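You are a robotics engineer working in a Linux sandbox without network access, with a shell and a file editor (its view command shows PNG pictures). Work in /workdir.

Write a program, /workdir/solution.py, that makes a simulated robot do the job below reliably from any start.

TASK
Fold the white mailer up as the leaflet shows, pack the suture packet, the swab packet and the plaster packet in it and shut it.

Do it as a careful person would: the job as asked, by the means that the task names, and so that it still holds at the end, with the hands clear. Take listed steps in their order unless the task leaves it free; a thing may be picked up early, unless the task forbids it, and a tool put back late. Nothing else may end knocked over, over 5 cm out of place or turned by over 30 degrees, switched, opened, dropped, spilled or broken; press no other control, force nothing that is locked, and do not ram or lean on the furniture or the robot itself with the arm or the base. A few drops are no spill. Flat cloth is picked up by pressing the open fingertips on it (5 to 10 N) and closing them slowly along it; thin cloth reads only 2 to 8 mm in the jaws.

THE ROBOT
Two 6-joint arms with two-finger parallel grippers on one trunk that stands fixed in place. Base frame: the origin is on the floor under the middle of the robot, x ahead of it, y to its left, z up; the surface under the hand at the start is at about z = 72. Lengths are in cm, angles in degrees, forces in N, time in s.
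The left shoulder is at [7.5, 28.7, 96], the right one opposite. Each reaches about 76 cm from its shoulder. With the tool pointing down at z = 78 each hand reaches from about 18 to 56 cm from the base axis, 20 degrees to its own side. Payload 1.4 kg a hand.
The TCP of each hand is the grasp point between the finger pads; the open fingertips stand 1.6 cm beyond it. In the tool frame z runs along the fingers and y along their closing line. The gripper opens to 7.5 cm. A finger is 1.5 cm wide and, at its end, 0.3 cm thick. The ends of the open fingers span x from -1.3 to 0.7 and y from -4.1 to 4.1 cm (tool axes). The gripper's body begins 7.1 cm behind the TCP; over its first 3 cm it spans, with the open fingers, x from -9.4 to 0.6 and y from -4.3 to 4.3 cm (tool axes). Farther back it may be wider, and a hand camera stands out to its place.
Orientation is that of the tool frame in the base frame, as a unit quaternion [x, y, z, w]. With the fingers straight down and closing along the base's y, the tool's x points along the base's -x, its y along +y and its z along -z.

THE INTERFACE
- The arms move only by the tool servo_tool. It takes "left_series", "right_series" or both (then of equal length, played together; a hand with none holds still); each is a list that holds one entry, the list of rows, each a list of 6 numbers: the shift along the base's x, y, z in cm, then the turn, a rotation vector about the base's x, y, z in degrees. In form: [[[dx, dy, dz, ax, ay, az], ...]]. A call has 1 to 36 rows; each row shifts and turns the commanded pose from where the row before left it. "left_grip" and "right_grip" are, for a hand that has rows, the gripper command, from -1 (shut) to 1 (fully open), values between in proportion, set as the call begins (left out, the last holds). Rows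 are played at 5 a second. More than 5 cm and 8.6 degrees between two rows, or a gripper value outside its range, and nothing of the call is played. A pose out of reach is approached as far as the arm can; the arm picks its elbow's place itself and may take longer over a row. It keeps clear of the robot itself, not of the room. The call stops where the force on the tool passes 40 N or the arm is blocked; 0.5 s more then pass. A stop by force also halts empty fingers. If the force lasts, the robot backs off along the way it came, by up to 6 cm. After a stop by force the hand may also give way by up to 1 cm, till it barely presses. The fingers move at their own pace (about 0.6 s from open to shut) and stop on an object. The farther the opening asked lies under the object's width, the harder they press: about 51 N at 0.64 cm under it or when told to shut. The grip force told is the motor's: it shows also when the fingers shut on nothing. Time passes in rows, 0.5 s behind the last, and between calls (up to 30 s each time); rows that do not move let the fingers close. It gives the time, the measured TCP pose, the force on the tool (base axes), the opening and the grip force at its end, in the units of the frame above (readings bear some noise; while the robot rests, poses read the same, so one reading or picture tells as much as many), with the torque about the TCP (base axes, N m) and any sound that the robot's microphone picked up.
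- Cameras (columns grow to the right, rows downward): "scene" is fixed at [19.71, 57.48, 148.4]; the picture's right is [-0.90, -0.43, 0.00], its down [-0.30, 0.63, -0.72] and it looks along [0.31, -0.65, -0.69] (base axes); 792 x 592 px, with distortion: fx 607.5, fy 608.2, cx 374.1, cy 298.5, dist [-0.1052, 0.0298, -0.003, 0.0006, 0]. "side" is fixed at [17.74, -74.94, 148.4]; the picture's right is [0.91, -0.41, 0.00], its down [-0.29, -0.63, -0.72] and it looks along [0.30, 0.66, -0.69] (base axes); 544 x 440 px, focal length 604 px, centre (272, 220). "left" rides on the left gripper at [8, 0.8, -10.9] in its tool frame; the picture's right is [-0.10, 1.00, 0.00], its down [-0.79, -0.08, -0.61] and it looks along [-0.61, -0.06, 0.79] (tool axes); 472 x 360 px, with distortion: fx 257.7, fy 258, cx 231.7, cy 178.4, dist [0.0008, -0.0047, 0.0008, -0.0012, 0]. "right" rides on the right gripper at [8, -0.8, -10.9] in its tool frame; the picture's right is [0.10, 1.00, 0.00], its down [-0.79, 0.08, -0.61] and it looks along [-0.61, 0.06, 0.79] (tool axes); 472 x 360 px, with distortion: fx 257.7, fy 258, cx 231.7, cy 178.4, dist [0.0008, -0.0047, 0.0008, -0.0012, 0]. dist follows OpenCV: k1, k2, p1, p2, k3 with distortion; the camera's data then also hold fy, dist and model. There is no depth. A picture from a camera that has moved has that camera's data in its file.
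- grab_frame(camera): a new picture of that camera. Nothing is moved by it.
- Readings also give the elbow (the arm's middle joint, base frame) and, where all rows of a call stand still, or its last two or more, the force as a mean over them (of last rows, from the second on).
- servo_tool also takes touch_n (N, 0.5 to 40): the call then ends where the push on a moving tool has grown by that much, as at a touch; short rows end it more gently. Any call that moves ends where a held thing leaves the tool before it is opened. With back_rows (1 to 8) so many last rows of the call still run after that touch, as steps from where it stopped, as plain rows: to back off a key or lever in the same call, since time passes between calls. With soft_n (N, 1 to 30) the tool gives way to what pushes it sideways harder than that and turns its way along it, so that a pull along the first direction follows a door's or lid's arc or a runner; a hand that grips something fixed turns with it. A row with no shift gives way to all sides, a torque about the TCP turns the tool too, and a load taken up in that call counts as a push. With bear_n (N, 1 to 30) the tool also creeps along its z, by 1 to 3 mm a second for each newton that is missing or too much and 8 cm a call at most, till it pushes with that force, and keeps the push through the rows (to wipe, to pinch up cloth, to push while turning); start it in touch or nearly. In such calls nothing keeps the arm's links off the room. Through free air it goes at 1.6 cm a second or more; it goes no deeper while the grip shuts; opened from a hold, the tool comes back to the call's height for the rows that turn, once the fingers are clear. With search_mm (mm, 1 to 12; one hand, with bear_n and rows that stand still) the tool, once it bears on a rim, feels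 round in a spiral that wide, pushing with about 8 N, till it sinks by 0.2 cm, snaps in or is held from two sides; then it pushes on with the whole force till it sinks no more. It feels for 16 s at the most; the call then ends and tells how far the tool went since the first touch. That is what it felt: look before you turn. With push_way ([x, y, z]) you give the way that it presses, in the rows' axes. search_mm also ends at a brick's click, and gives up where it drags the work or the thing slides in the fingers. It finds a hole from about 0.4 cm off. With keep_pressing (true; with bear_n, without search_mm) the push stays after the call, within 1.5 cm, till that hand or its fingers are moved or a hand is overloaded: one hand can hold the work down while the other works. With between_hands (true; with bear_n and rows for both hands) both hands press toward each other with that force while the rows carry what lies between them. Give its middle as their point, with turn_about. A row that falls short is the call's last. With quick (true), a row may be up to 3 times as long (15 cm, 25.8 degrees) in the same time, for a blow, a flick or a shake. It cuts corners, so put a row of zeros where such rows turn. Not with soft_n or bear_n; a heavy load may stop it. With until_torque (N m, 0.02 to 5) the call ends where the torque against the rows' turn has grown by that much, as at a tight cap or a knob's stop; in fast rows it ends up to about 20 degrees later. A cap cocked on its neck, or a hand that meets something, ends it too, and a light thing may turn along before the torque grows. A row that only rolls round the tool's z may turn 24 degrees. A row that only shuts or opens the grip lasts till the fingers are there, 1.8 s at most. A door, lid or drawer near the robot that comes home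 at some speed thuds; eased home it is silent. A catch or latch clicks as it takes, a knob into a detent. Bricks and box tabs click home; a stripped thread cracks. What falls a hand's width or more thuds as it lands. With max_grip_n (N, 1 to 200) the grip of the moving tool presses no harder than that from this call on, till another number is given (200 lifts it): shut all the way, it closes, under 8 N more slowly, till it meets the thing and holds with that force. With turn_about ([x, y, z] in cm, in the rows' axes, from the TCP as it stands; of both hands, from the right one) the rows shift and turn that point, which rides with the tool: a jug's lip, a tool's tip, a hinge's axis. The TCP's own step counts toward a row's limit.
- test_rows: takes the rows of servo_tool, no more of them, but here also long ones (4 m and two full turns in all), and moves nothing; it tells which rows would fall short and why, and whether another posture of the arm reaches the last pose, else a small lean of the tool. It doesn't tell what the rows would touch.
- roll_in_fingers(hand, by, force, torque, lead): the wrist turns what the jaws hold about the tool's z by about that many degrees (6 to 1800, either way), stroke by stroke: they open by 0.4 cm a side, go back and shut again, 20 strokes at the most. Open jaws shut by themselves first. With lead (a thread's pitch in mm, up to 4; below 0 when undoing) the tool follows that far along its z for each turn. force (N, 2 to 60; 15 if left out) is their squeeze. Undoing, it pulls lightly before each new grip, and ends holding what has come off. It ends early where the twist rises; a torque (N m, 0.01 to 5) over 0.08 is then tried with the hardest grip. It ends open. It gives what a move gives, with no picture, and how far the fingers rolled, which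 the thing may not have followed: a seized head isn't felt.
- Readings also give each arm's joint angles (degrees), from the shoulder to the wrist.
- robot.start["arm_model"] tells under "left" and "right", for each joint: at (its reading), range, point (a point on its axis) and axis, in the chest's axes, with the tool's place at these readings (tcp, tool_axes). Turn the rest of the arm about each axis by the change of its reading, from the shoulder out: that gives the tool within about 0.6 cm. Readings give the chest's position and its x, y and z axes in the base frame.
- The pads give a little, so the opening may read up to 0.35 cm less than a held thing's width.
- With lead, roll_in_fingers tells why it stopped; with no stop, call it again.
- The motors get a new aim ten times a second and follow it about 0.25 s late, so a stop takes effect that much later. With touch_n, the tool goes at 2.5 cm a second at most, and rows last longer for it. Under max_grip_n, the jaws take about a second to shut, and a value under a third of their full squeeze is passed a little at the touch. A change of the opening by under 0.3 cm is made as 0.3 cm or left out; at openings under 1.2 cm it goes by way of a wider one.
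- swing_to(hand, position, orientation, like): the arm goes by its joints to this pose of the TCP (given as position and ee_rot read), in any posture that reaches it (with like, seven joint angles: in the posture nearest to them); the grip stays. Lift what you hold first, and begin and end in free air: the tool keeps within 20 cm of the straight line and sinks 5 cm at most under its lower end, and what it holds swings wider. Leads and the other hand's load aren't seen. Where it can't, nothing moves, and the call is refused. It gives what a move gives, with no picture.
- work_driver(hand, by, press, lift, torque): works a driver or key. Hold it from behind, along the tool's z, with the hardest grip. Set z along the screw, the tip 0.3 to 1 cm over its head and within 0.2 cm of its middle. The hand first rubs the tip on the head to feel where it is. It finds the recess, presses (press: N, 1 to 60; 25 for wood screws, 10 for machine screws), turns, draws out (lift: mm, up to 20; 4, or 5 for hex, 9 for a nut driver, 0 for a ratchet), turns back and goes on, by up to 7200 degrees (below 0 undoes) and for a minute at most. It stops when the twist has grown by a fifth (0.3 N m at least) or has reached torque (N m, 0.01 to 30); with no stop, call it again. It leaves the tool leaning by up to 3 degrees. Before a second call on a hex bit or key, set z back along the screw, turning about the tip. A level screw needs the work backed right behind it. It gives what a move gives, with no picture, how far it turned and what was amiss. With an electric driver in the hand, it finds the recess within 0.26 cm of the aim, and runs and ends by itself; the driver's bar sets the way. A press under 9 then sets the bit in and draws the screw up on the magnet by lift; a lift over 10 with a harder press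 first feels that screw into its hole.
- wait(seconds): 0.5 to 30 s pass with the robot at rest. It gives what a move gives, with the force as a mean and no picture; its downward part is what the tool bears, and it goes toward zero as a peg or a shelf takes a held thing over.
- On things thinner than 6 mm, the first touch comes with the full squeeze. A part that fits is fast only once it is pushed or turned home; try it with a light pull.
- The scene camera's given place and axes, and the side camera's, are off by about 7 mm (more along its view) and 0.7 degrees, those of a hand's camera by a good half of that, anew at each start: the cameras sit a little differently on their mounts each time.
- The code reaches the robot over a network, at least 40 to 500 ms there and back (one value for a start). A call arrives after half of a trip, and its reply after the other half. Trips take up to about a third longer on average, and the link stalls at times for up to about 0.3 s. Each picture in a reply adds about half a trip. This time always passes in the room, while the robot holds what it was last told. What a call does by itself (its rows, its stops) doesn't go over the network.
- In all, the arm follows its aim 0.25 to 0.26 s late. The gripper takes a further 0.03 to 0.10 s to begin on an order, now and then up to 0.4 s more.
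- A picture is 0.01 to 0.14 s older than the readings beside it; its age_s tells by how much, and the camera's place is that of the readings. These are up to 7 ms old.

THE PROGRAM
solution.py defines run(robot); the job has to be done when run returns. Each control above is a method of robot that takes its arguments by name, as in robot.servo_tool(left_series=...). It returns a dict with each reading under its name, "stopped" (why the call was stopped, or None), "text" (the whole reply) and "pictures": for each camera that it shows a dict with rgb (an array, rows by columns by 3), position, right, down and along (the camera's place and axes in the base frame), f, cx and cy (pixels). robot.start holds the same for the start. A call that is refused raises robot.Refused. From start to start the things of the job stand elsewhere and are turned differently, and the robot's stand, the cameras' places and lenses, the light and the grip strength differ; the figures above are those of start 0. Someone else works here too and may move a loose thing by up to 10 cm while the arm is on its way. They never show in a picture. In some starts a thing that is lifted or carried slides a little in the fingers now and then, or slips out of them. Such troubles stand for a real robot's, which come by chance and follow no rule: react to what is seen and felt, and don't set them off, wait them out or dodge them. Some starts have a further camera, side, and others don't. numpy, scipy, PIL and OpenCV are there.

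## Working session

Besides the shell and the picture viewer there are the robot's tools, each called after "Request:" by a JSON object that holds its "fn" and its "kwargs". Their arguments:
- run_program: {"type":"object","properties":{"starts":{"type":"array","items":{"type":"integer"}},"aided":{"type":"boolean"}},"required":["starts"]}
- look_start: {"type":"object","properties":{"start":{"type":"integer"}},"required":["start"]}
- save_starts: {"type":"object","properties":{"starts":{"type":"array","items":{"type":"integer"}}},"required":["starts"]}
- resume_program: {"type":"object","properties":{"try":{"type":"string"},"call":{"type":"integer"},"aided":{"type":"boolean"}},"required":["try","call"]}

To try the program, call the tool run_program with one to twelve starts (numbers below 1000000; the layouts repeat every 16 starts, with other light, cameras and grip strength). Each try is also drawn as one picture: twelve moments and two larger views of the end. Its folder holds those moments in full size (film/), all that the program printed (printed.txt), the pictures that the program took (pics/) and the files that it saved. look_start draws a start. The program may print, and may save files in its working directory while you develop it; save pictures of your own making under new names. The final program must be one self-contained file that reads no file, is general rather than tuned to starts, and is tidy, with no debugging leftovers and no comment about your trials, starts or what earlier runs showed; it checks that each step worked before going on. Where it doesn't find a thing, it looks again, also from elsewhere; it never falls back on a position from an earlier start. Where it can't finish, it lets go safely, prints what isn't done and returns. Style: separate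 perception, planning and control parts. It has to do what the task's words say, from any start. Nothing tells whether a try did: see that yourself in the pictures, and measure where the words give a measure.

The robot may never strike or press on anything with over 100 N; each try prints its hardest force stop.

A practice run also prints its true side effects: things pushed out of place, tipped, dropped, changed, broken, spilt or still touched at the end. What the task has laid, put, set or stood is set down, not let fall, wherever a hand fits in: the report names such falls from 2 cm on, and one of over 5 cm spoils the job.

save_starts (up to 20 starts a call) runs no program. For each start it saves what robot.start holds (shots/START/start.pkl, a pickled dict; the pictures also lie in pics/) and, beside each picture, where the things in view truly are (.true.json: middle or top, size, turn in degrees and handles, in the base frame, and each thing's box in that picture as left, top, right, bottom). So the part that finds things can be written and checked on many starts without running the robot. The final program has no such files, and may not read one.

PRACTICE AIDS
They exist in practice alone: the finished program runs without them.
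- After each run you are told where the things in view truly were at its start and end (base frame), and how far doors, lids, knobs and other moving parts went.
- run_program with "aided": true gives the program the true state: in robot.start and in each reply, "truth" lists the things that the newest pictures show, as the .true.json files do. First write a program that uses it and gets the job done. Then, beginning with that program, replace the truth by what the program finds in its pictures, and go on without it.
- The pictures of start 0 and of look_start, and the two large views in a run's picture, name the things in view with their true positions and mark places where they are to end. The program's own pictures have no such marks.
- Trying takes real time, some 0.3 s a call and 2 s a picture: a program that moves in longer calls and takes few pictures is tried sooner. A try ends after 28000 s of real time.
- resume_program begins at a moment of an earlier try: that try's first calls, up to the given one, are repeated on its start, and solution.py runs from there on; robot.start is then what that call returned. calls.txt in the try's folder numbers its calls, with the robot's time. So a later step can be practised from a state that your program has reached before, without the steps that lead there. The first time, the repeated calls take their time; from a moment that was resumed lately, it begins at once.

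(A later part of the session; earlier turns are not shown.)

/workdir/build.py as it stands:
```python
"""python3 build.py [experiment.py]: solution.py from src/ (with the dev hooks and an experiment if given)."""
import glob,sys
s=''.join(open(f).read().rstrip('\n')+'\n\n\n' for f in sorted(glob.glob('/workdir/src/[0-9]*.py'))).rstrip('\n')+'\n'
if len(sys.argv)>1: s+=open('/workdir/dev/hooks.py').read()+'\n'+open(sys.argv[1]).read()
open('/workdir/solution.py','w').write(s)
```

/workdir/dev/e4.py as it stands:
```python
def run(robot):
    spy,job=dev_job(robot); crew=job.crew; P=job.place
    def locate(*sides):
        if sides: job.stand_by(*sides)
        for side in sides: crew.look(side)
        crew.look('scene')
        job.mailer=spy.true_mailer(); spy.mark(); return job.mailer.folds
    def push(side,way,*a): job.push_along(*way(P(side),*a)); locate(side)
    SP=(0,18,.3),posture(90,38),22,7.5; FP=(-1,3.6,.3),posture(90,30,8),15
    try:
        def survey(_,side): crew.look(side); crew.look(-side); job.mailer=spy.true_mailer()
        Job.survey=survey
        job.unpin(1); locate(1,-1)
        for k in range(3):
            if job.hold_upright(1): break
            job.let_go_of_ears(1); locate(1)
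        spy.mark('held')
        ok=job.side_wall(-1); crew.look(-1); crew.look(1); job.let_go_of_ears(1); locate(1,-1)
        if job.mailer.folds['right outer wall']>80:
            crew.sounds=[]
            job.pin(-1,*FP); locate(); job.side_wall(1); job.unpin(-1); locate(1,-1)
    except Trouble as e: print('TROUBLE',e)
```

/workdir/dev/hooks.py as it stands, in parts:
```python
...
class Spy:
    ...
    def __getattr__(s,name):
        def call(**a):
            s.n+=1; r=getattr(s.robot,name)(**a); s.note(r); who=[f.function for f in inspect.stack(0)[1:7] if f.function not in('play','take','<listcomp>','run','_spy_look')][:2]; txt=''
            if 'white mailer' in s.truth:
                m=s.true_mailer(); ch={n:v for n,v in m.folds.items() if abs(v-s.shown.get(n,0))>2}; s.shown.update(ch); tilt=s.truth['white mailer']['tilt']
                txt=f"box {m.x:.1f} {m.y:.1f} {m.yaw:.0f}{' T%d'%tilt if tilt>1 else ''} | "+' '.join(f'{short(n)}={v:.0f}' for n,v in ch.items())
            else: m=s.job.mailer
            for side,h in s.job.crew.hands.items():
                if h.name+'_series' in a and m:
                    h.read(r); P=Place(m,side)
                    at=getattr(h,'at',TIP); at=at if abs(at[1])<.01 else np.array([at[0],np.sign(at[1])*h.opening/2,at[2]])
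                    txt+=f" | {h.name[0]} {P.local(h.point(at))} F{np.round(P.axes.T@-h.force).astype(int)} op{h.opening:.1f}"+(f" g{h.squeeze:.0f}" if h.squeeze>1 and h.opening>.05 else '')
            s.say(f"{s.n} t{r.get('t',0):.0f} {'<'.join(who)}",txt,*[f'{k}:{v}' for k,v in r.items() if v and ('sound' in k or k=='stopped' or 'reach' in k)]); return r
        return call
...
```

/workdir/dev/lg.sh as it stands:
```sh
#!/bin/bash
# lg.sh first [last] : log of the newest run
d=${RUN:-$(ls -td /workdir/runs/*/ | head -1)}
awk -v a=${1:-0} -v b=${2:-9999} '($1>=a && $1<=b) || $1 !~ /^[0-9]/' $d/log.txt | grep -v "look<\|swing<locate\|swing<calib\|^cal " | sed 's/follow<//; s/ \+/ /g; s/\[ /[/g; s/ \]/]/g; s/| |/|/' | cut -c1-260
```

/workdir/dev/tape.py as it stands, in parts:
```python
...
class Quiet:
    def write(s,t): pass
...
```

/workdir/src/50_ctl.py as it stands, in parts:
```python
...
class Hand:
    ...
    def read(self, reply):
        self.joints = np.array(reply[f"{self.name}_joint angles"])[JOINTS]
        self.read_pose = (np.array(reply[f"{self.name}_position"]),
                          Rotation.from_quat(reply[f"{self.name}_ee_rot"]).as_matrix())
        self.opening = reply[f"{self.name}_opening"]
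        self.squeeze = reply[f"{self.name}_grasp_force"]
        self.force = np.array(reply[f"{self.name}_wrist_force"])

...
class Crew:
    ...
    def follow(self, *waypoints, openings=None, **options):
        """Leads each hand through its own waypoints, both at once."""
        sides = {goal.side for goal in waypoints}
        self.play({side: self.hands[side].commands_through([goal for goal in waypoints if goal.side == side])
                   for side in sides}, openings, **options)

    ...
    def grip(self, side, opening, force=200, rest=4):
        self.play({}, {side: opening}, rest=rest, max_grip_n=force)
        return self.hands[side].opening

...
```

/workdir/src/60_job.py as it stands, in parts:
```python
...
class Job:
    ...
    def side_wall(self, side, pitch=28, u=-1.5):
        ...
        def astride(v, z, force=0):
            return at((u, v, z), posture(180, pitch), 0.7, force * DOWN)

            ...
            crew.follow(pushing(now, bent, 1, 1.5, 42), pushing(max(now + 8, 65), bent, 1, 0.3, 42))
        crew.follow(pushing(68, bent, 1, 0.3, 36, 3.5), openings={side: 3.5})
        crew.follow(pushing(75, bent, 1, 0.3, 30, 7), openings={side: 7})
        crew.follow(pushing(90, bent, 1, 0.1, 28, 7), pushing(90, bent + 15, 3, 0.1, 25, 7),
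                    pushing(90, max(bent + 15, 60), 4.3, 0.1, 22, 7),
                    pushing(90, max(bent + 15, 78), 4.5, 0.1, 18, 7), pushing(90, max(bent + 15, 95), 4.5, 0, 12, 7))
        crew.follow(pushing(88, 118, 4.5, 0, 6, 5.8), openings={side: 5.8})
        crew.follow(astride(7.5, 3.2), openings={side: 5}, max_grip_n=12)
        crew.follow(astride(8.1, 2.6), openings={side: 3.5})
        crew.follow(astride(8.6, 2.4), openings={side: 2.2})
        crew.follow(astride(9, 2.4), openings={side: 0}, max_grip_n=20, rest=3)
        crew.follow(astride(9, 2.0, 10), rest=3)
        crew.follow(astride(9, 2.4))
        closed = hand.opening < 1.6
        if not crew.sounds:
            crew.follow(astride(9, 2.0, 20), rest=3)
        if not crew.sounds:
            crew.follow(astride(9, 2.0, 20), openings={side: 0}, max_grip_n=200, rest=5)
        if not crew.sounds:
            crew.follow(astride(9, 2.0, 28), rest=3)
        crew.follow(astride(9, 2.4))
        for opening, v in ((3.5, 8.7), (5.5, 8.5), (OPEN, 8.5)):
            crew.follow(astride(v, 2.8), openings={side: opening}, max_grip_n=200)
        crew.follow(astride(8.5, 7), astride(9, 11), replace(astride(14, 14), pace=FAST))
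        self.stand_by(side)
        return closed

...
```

```bash
cd /workdir && python3 - <<'E'
s=open('src/60_job.py').read()
old=s[s.index("        crew.follow(astride(8.1, 2.6), openings"):s.index("        for opening, v in ((3.5")]
new='''        crew.follow(astride(7.8, 2), openings={side: 4.2})
        crew.follow(astride(8.3, 1.3), openings={side: 3.2})
        crew.follow(astride(8.7, 1.3), openings={side: 2}, max_grip_n=30)
        for _ in range(4):
            crew.follow(astride(9, 1.4), openings={side: 0}, max_grip_n=45, rest=4)
            if hand.opening < 1.15:
                break
            crew.follow(astride(9, 1.4, 10), astride(9, 1.7))
        closed = hand.opening < 1.15
        crew.grip(side, 0, 10, rest=2)
        crew.follow(astride(9, 1.2, 24), rest=2)
        crew.follow(astride(9, 1.4))
'''
s=s.replace(old,new)
open('src/60_job.py','w').write(s)
s=open('dev/hooks.py').read()
s=s.replace("if v and ('sound' in k or k=='stopped' or 'reach' in k)]","if not k.startswith(('left_','right_','chest','left joints','right joints','stopped in')) and k not in('text','t','truth','pictures','taken') and v]")
open('dev/hooks.py','w').write(s)
E
python3 build.py dev/e4.py
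```

```text
(no output)
```

Request:
{"fn": "resume_program", "kwargs": {"try": "runs/039_start3", "call": 199, "aided": true}}

```text
start 3: the program ran to its end; ended at 708 s after 83 calls; force stops 0; side effects: none; picture: runs/043_start3/film.png
truly, at the start (base frame, cm): white mailer middle [35.3, 5.6, 72.1], turned -92.0 degrees; suture packet middle [37.5, 37.2, 72.8], turned 17.0 degrees; white mailer inside top [35.7, 5.6, 72.3], turned -92.0 degrees; swab packet middle [58.9, 28.5, 72.8], turned -123.0 degrees; plaster packet middle [42.7, -40.2, 72.8], turned -45.0 degrees; suture hank middle [33.8, 58.1, 75.7], turned -90.0 degrees; suture hank middle [33.8, 55.1, 75.7], turned -90.0 degrees; suture hank middle [33.8, 61.1, 75.7], turned -90.0 degrees; suture hank middle [33.8, 52.1, 75.7], turned -90.0 degrees; suture hank middle [33.8, 49.1, 75.7], turned -90.0 degrees; suture hank middle [33.8, 46.1, 75.7], turned -90.0 degrees; hank block middle [33.8, 53.5, 73.4], turned -90.0 degrees; white mailer right front ear middle [26.6, -5.5, 72.1], turned to -0.0 degrees (shut 90.0, open 0.0); domed lid middle [48.3, 55.0, 75.5], turned -90.0 degrees; white mailer right outer wall middle [34.9, -6.9, 72.1], turned to -0.0 degrees (shut 90.0, open 0.0); white mailer right wall top middle [34.8, -10.4, 72.1], turned to 0.0 degrees (shut 90.0, open 0.0)
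truly, at the end (base frame, cm): white mailer middle [41.9, -0.5, 72.1], turned -92.0 degrees; suture packet middle [37.5, 37.2, 72.8], turned 17.0 degrees; white mailer inside top [42.3, -0.6, 72.3], turned -92.0 degrees; swab packet middle [58.9, 28.5, 72.8], turned -123.0 degrees; plaster packet middle [42.7, -40.2, 72.8], turned -45.0 degrees; white mailer right lid wing middle [47.3, -11.3, 83.7], turned to 0.0 degrees (shut 90.0, open 0.0); white mailer left lid wing middle [48.1, 9.8, 83.7], turned to 0.4 degrees (shut 90.0, open 0.0); white mailer left inner wall middle [42.4, 15.6, 75.7], turned to 86.8 degrees (shut 90.0, open 0.0); white mailer right wall top middle [41.5, -9.6, 78.5], turned to 81.4 degrees (shut 90.0, open 0.0); white mailer left wall top middle [42.4, 15.4, 72.6], turned to 1.5 degrees (shut 90.0, open 0.0); white mailer left front ear middle [39.0, 9.1, 75.2], turned to 77.3 degrees (shut 90.0, open 0.0); white mailer right outer wall middle [41.5, -9.9, 75.3], turned to 89.6 degrees (shut 90.0, open 0.0); white mailer right front ear middle [38.4, -9.4, 75.2], turned to 89.5 degrees (shut 90.0, open 0.0); white mailer right inner wall middle [41.6, -9.2, 75.5], turned to 97.9 degrees (shut 90.0, open 0.0); white mailer left back ear middle [45.4, 9.0, 75.2], turned to 74.0 degrees (shut 90.0, open 0.0); white mailer left outer wall middle [42.3, 11.9, 72.4], turned to 3.7 degrees (shut 90.0, open 0.0)
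truly, parts that move: white mailer right front ear turns from 90 (shut) to 0 (open) degrees: -0 at the start, -0 to 90 on the way, 89.5 at the end; white mailer right outer wall turns from 90 (shut) to 0 (open) degrees: -0 at the start, -0 to 90.4 on the way, 89.6 at the end; white mailer right wall top turns from 90 (shut) to 0 (open) degrees: 0 at the start, -1.4 to 98.8 on the way, 81.4 at the end; white mailer left inner wall turns from 90 (shut) to 0 (open) degrees: 5.5 at the start, 5.5 to 154.7 on the way, 86.8 at the end; white mailer left wall top turns from 90 (shut) to 0 (open) degrees: -5 at the start, -5 to 13.2 on the way, 1.5 at the end; white mailer left outer wall turns from 90 (shut) to 0 (open) degrees: -0.8 at the start, -0.8 to 18 on the way, 3.7 at the end; white mailer left front ear turns from 90 (shut) to 0 (open) degrees: 76 at the start, 75.9 to 90.6 on the way, 77.3 at the end; white mailer left back ear turns from 90 (shut) to 0 (open) degrees: 73.9 at the start, 73.5 to 80.5 on the way, 74 at the end
```

```bash
cd /workdir; dev/lg.sh 226 400 | grep -v "stand_by\|swing\|MARK" | cut -d' ' -f1,7- | cut -c1-170
```

```text
226 -1 | Rfe=86 Rbe=86 Rout=62 Rtop=5 Rin=26 | r [-1.3 13. 7.5] F[0 -1 2] op0.0
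227 -1 | Rout=66 | r [-1.1 12.6 7.8] F[1 -2 2] op3.5
228 -1 | Rout=73 | r [-1.2 11.7 8.1] F[1 -2 2] op7.0
229 -1 | Rfe=90 Rbe=90 Rout=90 Rtop=38 Rin=52 | r [-1.1 4.5 7.2] F[3 -4 -2] op7.0
230 -1 | Rtop=53 Rin=55 | r [-1.1 4.5 5.7] F[3 -3 -2] op5.8
231 -1 | Rtop=74 | r [-0.8 7.1 3.7] F[3 -3 -2] op5.0
232 -1 | Rtop=89 | r [-0.9 7.6 2.5] F[1 1 -3] op4.1
233 -1 | Rtop=99 Rin=59 | r [-0.9 8.1 1.8] F[0 0 -5] op3.0
234 -1 | Rtop=84 Rin=80 | r [-1. 8.4 1.7] F[-1 0 -3] op2.3 g18
235 -1 | Rtop=71 Rin=109 | r [-1.1 9.1 1.7] F[-4 3 2] op0.9 g39
236 -1 | r [-1.1 9. 1.7] F[-2 1 2] op0.9 g38
237 -1 | Rtop=82 Rin=99 | r [-1.4 9.5 0.5] F[-1 0 -22] op0.9 g9 heard:click, click
238 -1 | r [-1.3 9. 0.9] F[-2 1 5] op0.9 g10
239 -1 | r [-1.3 8.4 2.7] F[1 -1 2] op3.5
240 -1 | r [-1.3 8.2 2.8] F[2 -2 1] op5.5
241 -1 | r [-1.3 8.2 2.8] F[0 -1 1] op7.5
242 -1 | r [-1.1 13.9 14.1] F[-2 3 0] op7.5
246 -2 | Lbe=74 | l [-2.5 14.4 10.6] F[-3 0 2] op1.6
254 -2 | r [-1.3 3.6 1.6] F[-1 0 -2] op0.0
255 -2 | r [-1.2 3.5 0.5] F[2 -3 -24] op0.0
258 -2 | l [-1.2 25.1 2.5] F[2 1 -1] op0.0
259 -2 | back=88 Lout=18 Ltop=13 Lin=90 | l [-1.4 13.3 7.2] F[1 -2 3] op0.0
260 -2 | Lout=7 Ltop=8 Lin=84 | l [-1.2 12.7 7.7] F[0 -1 2] op3.5
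261 -2 | Ltop=4 Lin=58 | l [-1.4 11.7 7.9] F[0 -2 3] op7.0
262 -2 | Lout=13 Lin=117 | l [-1.5 5.1 6.6] F[3 -4 -2] op7.0
263 -2 | Lout=10 Lin=128 | l [-1.5 5.6 5.] F[3 -4 -1] op5.9
264 -2 | Lin=145 | l [-1.2 8. 3.4] F[3 -4 -2] op5.0
265 -2 | Lbe=77 Lout=4 Lin=155 | l [-1.2 8. 2.3] F[1 1 -3] op4.1
266 -2 | Lfe=82 | l [-1.2 8.2 1.8] F[1 0 -4] op3.2
267 -2 | Lbe=74 Ltop=2 Lin=87 | l [-1.7 8.7 1.3] F[0 2 0] op1.9
268 -2 | Lfe=90 | l [-1.7 8.9 1.2] F[-2 3 0] op0.2 g52
269 -2 | l [-1.6 9. 1.2] F[-1 2 0] op0.3 g14
270 -2 | l [-1.9 9.2 0.9] F[-1 1 -24] op0.3 g14
271 -2 | l [-1.6 8.8 1.2] F[-2 1 0] op0.3 g13
272 -2 | Lfe=77 | l [-1.7 8.5 2.5] F[0 -1 2] op3.5
273 -2 | l [-1.7 8.4 2.6] F[1 -1 2] op5.5
274 -2 | l [-1.7 8.4 2.6] F[0 -2 1] op7.5
275 -2 | l [-1.5 14. 14.] F[-2 2 0] op7.5
277 -2 | r [-1.1 3.4 12.6] F[1 0 1] op0.0
```

```bash
cd /workdir && wc -l src/* dev/*.py && cat src/00_head.py src/10_model.py
```

```text
    65 src/00_head.py
    85 src/10_model.py
   120 src/20_arm.py
   216 src/30_see.py
   167 src/40_plan.py
   167 src/50_ctl.py
   180 src/60_job.py
    21 dev/cal_extract.py
    47 dev/cal_fit.py
    18 dev/ck.py
    39 dev/dry.py
    35 dev/e1.py
    21 dev/e2.py
    38 dev/e3.py
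    22 dev/e4.py
    42 dev/flatfit.py
    29 dev/gen_cal.py
    15 dev/gen_guard.py
   130 dev/geo.py
     9 dev/hist.py
    52 dev/hooks.py
    36 dev/hooks_old.py
    68 dev/kin.py
   117 dev/lib.py
     9 dev/load.py
    12 dev/mos.py
    10 dev/peek.py
     7 dev/rect.py
    13 dev/rows.py
   159 dev/sim.py
    46 dev/tape.py
    20 dev/views.py
  2015 total
"""Folds the white mailer up, packs the three packets in it and shuts it.

Lengths are in cm, angles in degrees, forces in N. The mailer's own frame has its origin on the
table under the middle of its floor, u toward the lid, v to the left of that and z up.
"""
import re
from dataclasses import dataclass, field, replace

import cv2
import numpy as np
from scipy.ndimage import map_coordinates
from scipy.spatial.transform import Rotation

TABLE_Z = 72.0
LEFT, RIGHT = 1, -1
SIDE_NAME = {LEFT: "left", RIGHT: "right"}


class Trouble(Exception):
    """A step did not go as planned."""


# ======================================================================================
# Geometry
# ======================================================================================

def unit(vector):
    vector = np.asarray(vector, float)
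    return vector / np.linalg.norm(vector, axis=-1, keepdims=True)


def cross_matrix(a):
    return np.array([[0, -a[2], a[1]], [a[2], 0, -a[0]], [-a[1], a[0], 0]])


def rotation(rotvec):
    """Matrix of a rotation vector in degrees."""
    return cv2.Rodrigues(np.radians(np.asarray(rotvec, float)))[0]


def rotvec_of(matrix):
    return np.degrees(Rotation.from_matrix(matrix).as_rotvec())


def about_z(angle):
    return rotation([0, 0, angle])


def cosd(angle):
    return np.cos(np.radians(angle))


def sind(angle):
    return np.sin(np.radians(angle))


def wrapped(angle, period=360):
    return (angle + period / 2) % period - period / 2


def steps(first, last, most):
    """Evenly spaced values from first to last, no more than `most` apart."""
    return np.linspace(first, last, int(np.ceil(abs(last - first) / most)) + 1)


# ======================================================================================
# The mailer: panels joined by creases
# ======================================================================================

CARD = 0.3
HALF_DEPTH, HALF_WIDTH, HEIGHT = 5.4, 9.32, 6.32
LID_DEPTH = 10.48


@dataclass
class Panel:
    parent: str
    crease: tuple       # a point (u, v) of the crease that joins it to its parent, on the flat blank
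    axis: tuple         # direction (u, v) about which it folds up
    outline: list       # convex outline on the flat blank


def rectangle(u0, u1, v0, v1):
    return [(u0, v0), (u1, v0), (u1, v1), (u0, v1)]


def part(side, name):
    return f"{SIDE_NAME[side]} {name}"


def make_panels():
    tuck = [(22.2, 7.9), (25.9, 7.85), (26.9, 7.55), (27.6, 6.85), (27.9, 5.85)]
    ear = [(5.85, 9.0), (5.85, 13.7), (6.2, 14.1), (9.95, 14.1), (11.35, 11.7), (11.4, 9.0)]
    wing = [(11.9, 8.25), (12.6, 10.3), (14.2, 12.3), (16.4, 13.75), (19.6, 13.75), (21.45, 8.25)]
    panels = {
        "floor": Panel("", (0, 0), (0, 0), rectangle(-5.4, 5.4, -9.32, 9.32)),
        "front wall": Panel("floor", (-5.4, 0), (0, 1), rectangle(-11.7, -5.4, -9.1, 9.1)),
        "back wall": Panel("floor", (5.4, 0), (0, -1), rectangle(5.4, 11.72, -9.1, 9.1)),
        "lid": Panel("back wall", (11.72, 0), (0, -1), rectangle(11.72, 22.2, -8.35, 8.35)),
        "tuck flap": Panel("lid", (22.2, 0), (0, -1), [(u, -v) for u, v in tuck] + tuck[::-1]),
    }
    for side in (LEFT, RIGHT):
        for name, parent, crease, outline in (
                ("front ear", "front wall", 9.0, [(-u, v) for u, v in ear]),
                ("back ear", "back wall", 9.0, ear),
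                ("outer wall", "floor", 9.32, rectangle(-5.52, 5.52, 9.32, 15.64)),
                ("wall top", part(side, "outer wall"), 15.64, rectangle(-5.15, 5.15, 15.64, 16.3)),
                ("inner wall", part(side, "wall top"), 16.3,
                 [(-5.15, 16.3), (5.15, 16.3), (4.85, 22.5), (-4.85, 22.5)]),
                ("lid wing", "lid", 8.25, wing)):
            panels[part(side, name)] = Panel(parent, (0, side * crease), (side, 0),
                                             [(u, side * v) for u, v in outline])
    for panel in panels.values():
        outline = np.array(panel.outline, float)
        turns_left = cv2.contourArea(np.float32(outline), oriented=True) > 0
        panel.outline = outline if turns_left else outline[::-1]
    return panels


PANELS = make_panels()
CREASES = [name for name in PANELS if name != "floor"]


@dataclass
class Mailer:
    """Where the mailer lies and how far each crease is folded."""
    x: float
    y: float
    yaw: float
    folds: dict = field(default_factory=lambda: dict.fromkeys(CREASES, 0.0))

    @property
    def origin(self):
        return np.array([self.x, self.y, TABLE_Z])

    def with_folds(self, folds):
        return replace(self, folds={**self.folds, **folds})

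    def panel_frames(self):
        """For each panel, the turn and shift that take it from the flat blank to where it is."""
        frames = {"floor": (about_z(self.yaw), self.origin)}
        for name in CREASES:
            panel = PANELS[name]
            turn = rotation(np.array([*panel.axis, 0]) * self.folds[name])
            pivot = np.array([*panel.crease, CARD / 2])
            parent_turn, parent_shift = frames[panel.parent]
            frames[name] = parent_turn @ turn, parent_turn @ (pivot - turn @ pivot) + parent_shift
        return frames
```

```bash
cd /workdir && cat src/20_arm.py src/30_see.py
```

```text
# ======================================================================================
# The arms: kinematics, and how the true pose differs from the one that is read
# ======================================================================================

JOINTS = [0, 1, 3, 4, 5, 6]                                     # of the seven that are listed
STIFFNESS = np.array([75, 80, 72, 13, 11, 9.0])                 # N m per rad
FRICTION_LAG = np.array([0.35, 1.16, 0.85, 0.77, 0.68, 0.7])    # reading behind the command
BACKLASH = np.array([0.17, 0.08, 0.03, 0.04, 0.11, 0.09])       # link behind the reading
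SAG = np.array([0, 0.02, 0, 0.3, 1.3, 0.4])                     # reading off the command, deg per N m
FLEX = np.array([0, 0.04, -0.03, 0.5, 1.15, 0])                 # link off the reading, deg per N m
# Spread of what calibration finds: joint zeros, camera mount (shift, turn), arm foot (shift, turn).
CALIBRATION_SPREAD = np.repeat([0.8, 2.5, 0.3, 0.35, 1.0, 0.8], 3)


class Arm:
    def __init__(self, start, side):
        model = start["arm_model"][SIDE_NAME[side]]
        chest, axes = np.array(start["chest position"]), np.array(start["chest axes"])
        self.home = np.array(model["at"])[JOINTS]
        self.limits = np.array(model["range"])[JOINTS].T
        self.points = np.array(model["point"])[JOINTS] @ axes + chest
        self.axes = unit(np.array(model["axis"])[JOINTS] @ axes)
        self.tcp = np.array(model["tcp"]) @ axes + chest
        self.tool = Rotation.from_matrix((np.array(model["tool_axes"]) @ axes).T).as_matrix()
        self.errors = np.zeros(len(CALIBRATION_SPREAD))

    def chain(self, q):
        """TCP, tool axes, and a point and the direction of each joint's axis."""
        turn, shift, points, axes = np.eye(3), np.zeros(3), [], []
        for point, axis, angle in zip(self.points, self.axes, q - self.home):
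            points.append(turn @ point + shift)
            axes.append(turn @ axis)
            turn = turn @ rotation(axis * angle)
            shift = points[-1] - turn @ point
        return turn @ self.tcp + shift, turn @ self.tool, np.array(points), np.array(axes)

    def pose(self, q):
        return self.chain(q)[:2]

    def solve(self, point, turn, q, at, limits):
        """Joint angles near q that bring the hand's point `at` to a pose; None if it is out of reach.

        Where a joint is at the end of its range, the hand may lean a little off the wanted turn.
        """
        low, high = limits + [[2], [-2]]
        for lever in (15, 1.5):
            for _ in range(25):
                tcp, tool, points, axes = self.chain(q)
                reached, twist = tcp + tool @ at, rotvec_of(turn @ tool.T)
                error = np.r_[point - reached, lever * np.radians(twist)]
                if np.linalg.norm(error) < 0.01:
                    return q
                jacobian = np.vstack([np.cross(axes, reached - points).T, lever * axes.T])
                for _ in range(2):
                    step = np.degrees(jacobian.T @ np.linalg.solve(jacobian @ jacobian.T + 0.3 * np.eye(6), error))
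                    jacobian[:, (q <= low) & (step < 0) | (q >= high) & (step > 0)] = 0
                q = np.clip(q + step * min(1, 25 / (np.abs(step).max() + 1e-9)), low, high)
                if np.abs(step).max() < 0.003:
                    break
        return q if np.linalg.norm(point - reached) < 0.2 and np.linalg.norm(twist) < 12 else None

    def torques(self, q, point, force):
        """What each joint bears when a force acts on the hand at a point."""
        _, _, points, axes = self.chain(q)
        return np.cross(axes, point - points) @ force / 100

    def weight_torques(self, q):
        tcp, tool, points, axes = self.chain(q)
        masses = ((1, 1.0, (points[1] + points[2]) / 2), (2, 1.1, (points[2] + points[3]) / 2),
                  (3, 0.5, 0.8 * points[3] + 0.2 * tcp), (5, 0.8, tcp + tool @ [-3, 0, -12]))
        return sum(np.cross(axes, middle - points)[:, 2] * (np.arange(6) <= link) * -0.0981 * mass
                   for link, mass, middle in masses)

    def joint_errors(self, q, moving):
        return self.errors[:6] + FLEX * self.weight_torques(q) - BACKLASH * moving

    def true_pose(self, q, moving):
        """Where the TCP truly is at these readings; `moving` tells each joint's last direction."""
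        tcp, tool = self.pose(q + self.joint_errors(q, moving))
        foot, tilt = self.points[0], rotation(self.errors[15:])
        return foot + self.errors[12:15] + tilt @ (tcp - foot), tilt @ tool

    def readings_for(self, point, turn, q, at):
        """Readings near q at which the hand's point `at` truly has this pose, backlash aside."""
        foot, tilt = self.points[0], rotation(self.errors[15:])
        errors = self.joint_errors(q, 0)
        found = self.solve(foot + tilt.T @ (point - foot - self.errors[12:15]), tilt.T @ turn, q + errors, at,
                           self.limits + errors)
        return None if found is None else found - errors

    def true_camera(self, view):
        """Place and axes (rows) of the hand's camera when it took this view."""
        tcp, tool = view.read_pose
        true_tcp, true_tool = self.true_pose(view.joints, view.moving)
        offset = tool.T @ (view.read_position - tcp) + self.errors[6:9]
        return true_tcp + true_tool @ offset, view.read_axes @ tool @ (true_tool @ rotation(self.errors[9:12])).T

    def calibrate(self, sightings):
        """Fits the arm's errors to (view, found camera place, found axes, covariance) of several views."""
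        for _ in range(4):
            normal, right = np.diag(CALIBRATION_SPREAD ** -2), -self.errors / CALIBRATION_SPREAD ** 2
            misfits = []
            for view, position, axes, covariance in sightings:
                expected, expected_axes = self.true_camera(view)
                misfit = np.r_[position - expected, rotvec_of(axes.T @ expected_axes)]
                _, tool, points, joint_axes = self.chain(view.joints)
                by_joints = np.vstack([np.radians(np.cross(joint_axes, expected - points).T), joint_axes.T])
                by_foot = np.eye(6)
                by_foot[:3, 3:] = -np.radians(cross_matrix(expected - points[0]))
                jacobian = np.hstack([by_joints, np.kron(np.eye(2), tool), by_foot])
                weight = np.linalg.inv(covariance + 0.1 ** 2 * by_joints @ by_joints.T + 0.03 ** 2 * np.eye(6))
                misfits.append(np.sqrt(misfit @ weight @ misfit / 6))
                if self.errors.any():
                    weight = weight / (1 + (misfits[-1] / 3) ** 2)
                normal += jacobian.T @ weight @ jacobian
                right += jacobian.T @ weight @ misfit
            self.errors = self.errors + np.linalg.solve(normal, right)
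        return np.array(misfits)


# ======================================================================================
# Perception: cameras, and the mailer's edges in their pictures
# ======================================================================================

class View:
    """A picture and its camera. A hand's view also keeps the arm's readings."""

    def __init__(self, picture):
        self.rgb = np.asarray(picture["rgb"])
        self.lens = np.array([[picture["f"], 0, picture["cx"]],
                              [0, picture.get("fy", picture["f"]), picture["cy"]], [0, 0, 1]])
        self.distortion = np.array(picture.get("dist", np.zeros(5)), float)
        self.position = self.read_position = np.array(picture["position"], float)
        self.axes = self.read_axes = unit([picture["right"], picture["down"], picture["along"]])
        self.read_pose = self.joints = self.moving = None
        self.grey = cv2.GaussianBlur(self.rgb.astype(np.float32).mean(2), (0, 0), 0.6)
        self.blocked = cv2.dilate(np.uint8(cv2.GaussianBlur(self.grey, (0, 0), 2.5) < 70), np.ones((7, 7)))

    def project(self, points):
        local = (points - self.position) @ self.axes.T
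        x, y = np.moveaxis(local[..., :2] / np.maximum(local[..., 2:], 0.5), -1, 0)
        k1, k2, p1, p2, _ = self.distortion
        r2 = np.minimum(x * x + y * y, 2)
        scale = 1 + k1 * r2 + k2 * r2 * r2
        bent = np.stack([x * scale + 2 * p1 * x * y + p2 * (r2 + 2 * x * x),
                         y * scale + 2 * p2 * x * y + p1 * (r2 + 2 * y * y)], -1)
        return bent * np.diag(self.lens)[:2] + self.lens[:2, 2]

    def rays(self, pixels):
        flat = cv2.undistortPoints(np.array(pixels, float).reshape(-1, 1, 2), self.lens, self.distortion)[:, 0]
        return np.c_[flat, np.ones(len(flat))] @ self.axes

    def onto_level(self, pixels, z):
        rays = self.rays(pixels)
        return self.position + rays * (z - self.position[2]) / rays[:, 2:]

    def shows(self, pixels, margin=3):
        return ((pixels >= margin) & (pixels < np.array(self.grey.shape[::-1]) - 1 - margin)).all(-1)

    def move(self, change):
        self.position, self.axes = self.position + change[:3], self.axes @ rotation(change[3:]).T


def sampled(image, pixels, order=1):
    return map_coordinates(image, [pixels[..., 1], pixels[..., 0]], order=order, mode="nearest")


def edge_samples():
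    """Points along all outlines of the flat blank: their panel, place and outward direction."""
    names, points, outward = [], [], []
    for name, panel in PANELS.items():
        for a, b in zip(panel.outline, np.roll(panel.outline, -1, 0)):
            length = np.linalg.norm(b - a)
            for share in (steps(0.3, length - 0.3, 0.45) / length if length > 0.9 else []):
                u, v = a + share * (b - a)
                on_notch, on_tab = u < -11.6 and abs(v) < 1.3, abs(v) > 22.4 and 1.7 < abs(u) < 4
                if not on_notch and not on_tab:
                    names.append(name)
                    points.append((u, v, CARD / 2))
                    outward.append(((b - a)[1] / length, (a - b)[0] / length, 0))
    return np.array([list(PANELS).index(name) for name in names]), np.array(points), np.array(outward)


EDGE_PANEL, EDGE_POINT, EDGE_OUTWARD = edge_samples()


def carried_by(crease, name):
    return name == crease or name != "floor" and carried_by(crease, PANELS[name].parent)


CARRIED = np.array([[carried_by(crease, name) for crease in CREASES] for name in PANELS])


def first_hits(frames, eye, targets):
    """For rays from the eye through the targets: the first panel met (-1: none), and at what share of the way."""
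    nearest, met = np.full(len(targets), np.inf), np.full(len(targets), -1)
    for index, (name, (turn, shift)) in enumerate(frames.items()):
        start, rays = (eye - shift) @ turn, (targets - eye) @ turn
        share = ((CARD if start[2] > CARD / 2 else 0) - start[2]) / np.where(rays[:, 2] == 0, 1e-9, rays[:, 2])
        spots, outline = start[:2] + share[:, None] * rays[:, :2], PANELS[name].outline
        inward = unit(np.roll(outline, -1, 0) - outline) @ [[0, 1], [-1, 0]]
        hit = (share > 0) & (share < nearest) & (spots @ inward.T > (outline * inward).sum(1) - 0.02).all(1)
        nearest[hit], met[hit] = share[hit], index
    return met, nearest


class Outline:
    """The edges of the mailer that a view should show."""

    def __init__(self, view, mailer):
        frames = mailer.panel_frames()
        turns, shifts = (np.array(items) for items in zip(*frames.values()))
        turn, normal = turns[EDGE_PANEL], turns[EDGE_PANEL, :, 2]
        points = np.einsum("nij,nj->ni", turn, EDGE_POINT) + shifts[EDGE_PANEL]
        outward = np.einsum("nij,nj->ni", turn, EDGE_OUTWARD)
        facing = (unit(view.position - points) * normal).sum(1)
        points = points + np.sign(facing)[:, None] * normal * CARD / 2
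        pixels = view.project(points)
        own, _ = first_hits(frames, view.position, points - 0.1 * outward)
        clear = (own == EDGE_PANEL) & (np.abs(facing) > 0.15) & view.shows(pixels)
        clear &= (points - view.position) @ view.axes[2] > 2
        self.on_table = np.ones(len(points), bool)
        for beyond in (0.25, 0.6):
            behind, _ = first_hits(frames, view.position, points + beyond * outward)
            clear &= (behind < 0) | (np.abs((turns[behind, :, 2] * normal).sum(1)) < cosd(30))
            self.on_table &= behind < 0
        along = view.project(points + 0.05 * np.cross(normal, outward)) - pixels
        across = along[clear] @ [[0, 1], [-1, 0]]
        across *= ((view.project(points + 0.05 * outward) - pixels)[clear] * across).sum(1, keepdims=True)
        self.view, self.panel, self.on_table = view, EDGE_PANEL[clear], self.on_table[clear]
        self.points, self.pixels, self.across = points[clear], pixels[clear], unit(across + 1e-12)

    def contrast(self, offsets):
        """How much each point's surroundings look like its edge, at these offsets across it."""
        spots = self.pixels[:, None] + offsets[None, :, None] * self.across[:, None]
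        inner, outer = (sampled(self.view.grey, spots + way * self.across[:, None]) for way in (-0.75, 0.75))
        drop = np.where(self.on_table[:, None], inner - outer, np.abs(inner - outer))
        return drop * (sampled(self.view.blocked, spots, 0) == 0) * (np.maximum(inner, outer) > 100)

    def match(self, span):
        """The offset of the likeliest edge within the span (px) from each point, and whether there is one."""
        offsets = np.arange(-span, span + 0.01, 0.25)
        contrast = self.contrast(offsets)
        best = (contrast * np.exp(-0.5 * (offsets / span) ** 2)).argmax(1)
        return offsets[best], contrast[np.arange(len(best)), best] > np.where(self.on_table, 12, 7)

    def gradients(self, mailer):
        """How the points move across their edges (px) with the mailer's place, its folds and the camera."""
        by_point = np.stack([((self.view.project(self.points + 0.01 * axis) - self.pixels) * self.across).sum(1)
                             for axis in np.eye(3)], 1) / 0.01

        def by_turn(pivot):
            return np.radians(np.cross(self.points - pivot, by_point))

        frames, by_folds = mailer.panel_frames(), []
        for name in CREASES:
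            (turn, shift), panel = frames[name], PANELS[name]
            by_folds.append(by_turn(turn @ [*panel.crease, CARD / 2] + shift) @ turn @ [*panel.axis, 0])
        return (np.c_[by_point[:, :2], by_turn(mailer.origin)[:, 2], np.transpose(by_folds) * CARRIED[self.panel]],
                -np.c_[by_point, by_turn(self.view.position)])


@dataclass
class Fit:
    mailer: Mailer
    support: np.ndarray     # for each panel, how many points of its edges were found
    expected: np.ndarray    # ... and how many should have been in sight
    covariance: np.ndarray  # of the place, the folds and each view's camera

    @property
    def share(self):
        return self.support.sum() / max(self.expected.sum(), 1)


def fit_edges(views, mailer, spans, place=(0, 0), folds=0, camera=(0, 0)):
    """Moves the mailer and the views' cameras, within these spreads, till the edges match the pictures."""
    spread = np.r_[place[0], place[0], place[1], np.broadcast_to(folds, len(CREASES)),
                   np.tile(np.repeat(camera, 3), len(views))] + 1e-4
    own, change = 3 + len(CREASES), np.zeros(len(spread))
    for span in spans:
        rows, misses, support, expected = [], [], np.zeros(len(PANELS)), np.zeros(len(PANELS))
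        for index, view in enumerate(views):
            outline = Outline(view, mailer)
            offsets, found = outline.match(span)
            row = np.zeros((len(offsets), len(spread)))
            row[:, :own], row[:, own + 6 * index:own + 6 * index + 6] = outline.gradients(mailer)
            rows.append(row[found])
            misses.append(offsets[found])
            np.add.at(support, outline.panel, found & (np.abs(offsets) < 1.3))
            np.add.at(expected, outline.panel, sampled(view.blocked, outline.pixels, 0) == 0)
        rows, misses, step = np.vstack(rows), np.concatenate(misses), np.zeros(len(spread))
        for scale in np.array([1, 0.5, 0.3, 0.2, 0.2]) * span:
            weights = 1 / (1 + ((misses - rows @ step) / scale) ** 2) / max(1, scale) ** 2
            covariance = np.linalg.inv(rows.T * weights @ rows + np.diag(spread ** -2))
            step = covariance @ (rows.T @ (weights * misses) - change / spread ** 2)
        change += step
        mailer = Mailer(mailer.x + step[0], mailer.y + step[1], mailer.yaw + step[2],
                        {name: mailer.folds[name] + more for name, more in zip(CREASES, step[3:])})
        for view, move in zip(views, step[own:].reshape(-1, 6)):
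            view.move(move)
    return Fit(mailer, support, expected, covariance)


def aim_roughly(view, mailer, reach=8):
    """Turns a view's camera, by up to `reach` about each axis, to where the mailer's outline fits best."""
    outline = Outline(view, mailer)
    pixels, across = outline.pixels[outline.on_table], outline.across[outline.on_table]
    smooth = cv2.GaussianBlur(view.grey, (0, 0), 3)
    slope = np.dstack(np.gradient(smooth)[::-1]) * (cv2.dilate(view.blocked, np.ones((9, 9))) == 0)[..., None]
    slope /= np.linalg.norm(slope, axis=2, keepdims=True) + 1.5
    rays = (outline.points[outline.on_table] - view.position) @ view.axes.T
    turns = np.array(np.meshgrid(steps(-reach, reach, 0.8), steps(-reach, reach, 0.8), steps(-reach, reach, 2)))
    turns = turns.reshape(3, -1).T
    turned = np.einsum("ni,kij->knj", rays, Rotation.from_rotvec(turns, degrees=True).as_matrix())
    spots = np.rint(turned[..., :2] / turned[..., 2:] * view.lens[0, 0] + view.lens[:2, 2]).astype(int)
    inside = view.shows(spots)
    spots[~inside] = 0
    score = (-(slope[spots[..., 1], spots[..., 0]] * across).sum(2) * inside).sum(1)
    view.move(np.r_[0, 0, 0, turns[score.argmax()] @ view.axes])


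def calibrate_arm(arm, views, blank):
    """Fits an arm's errors to its camera's views of the flat blank; tells how many views agree."""
    for rough in (True, False):
        sightings = []
        for view in views:
            view.position, view.axes = arm.true_camera(view)
            if rough:
                aim_roughly(view, blank)
            fit = fit_edges([view], blank, (16, 12, 8, 5, 3, 3) if rough else (8, 5, 3, 3), camera=(1.5, 4))
            if fit.share > 0.6 and fit.support.sum() > 50:
                sightings.append((view, view.position, view.axes, fit.covariance[-6:, -6:]))
        misfits = arm.calibrate(sightings)
    return np.count_nonzero(misfits < 3)
```

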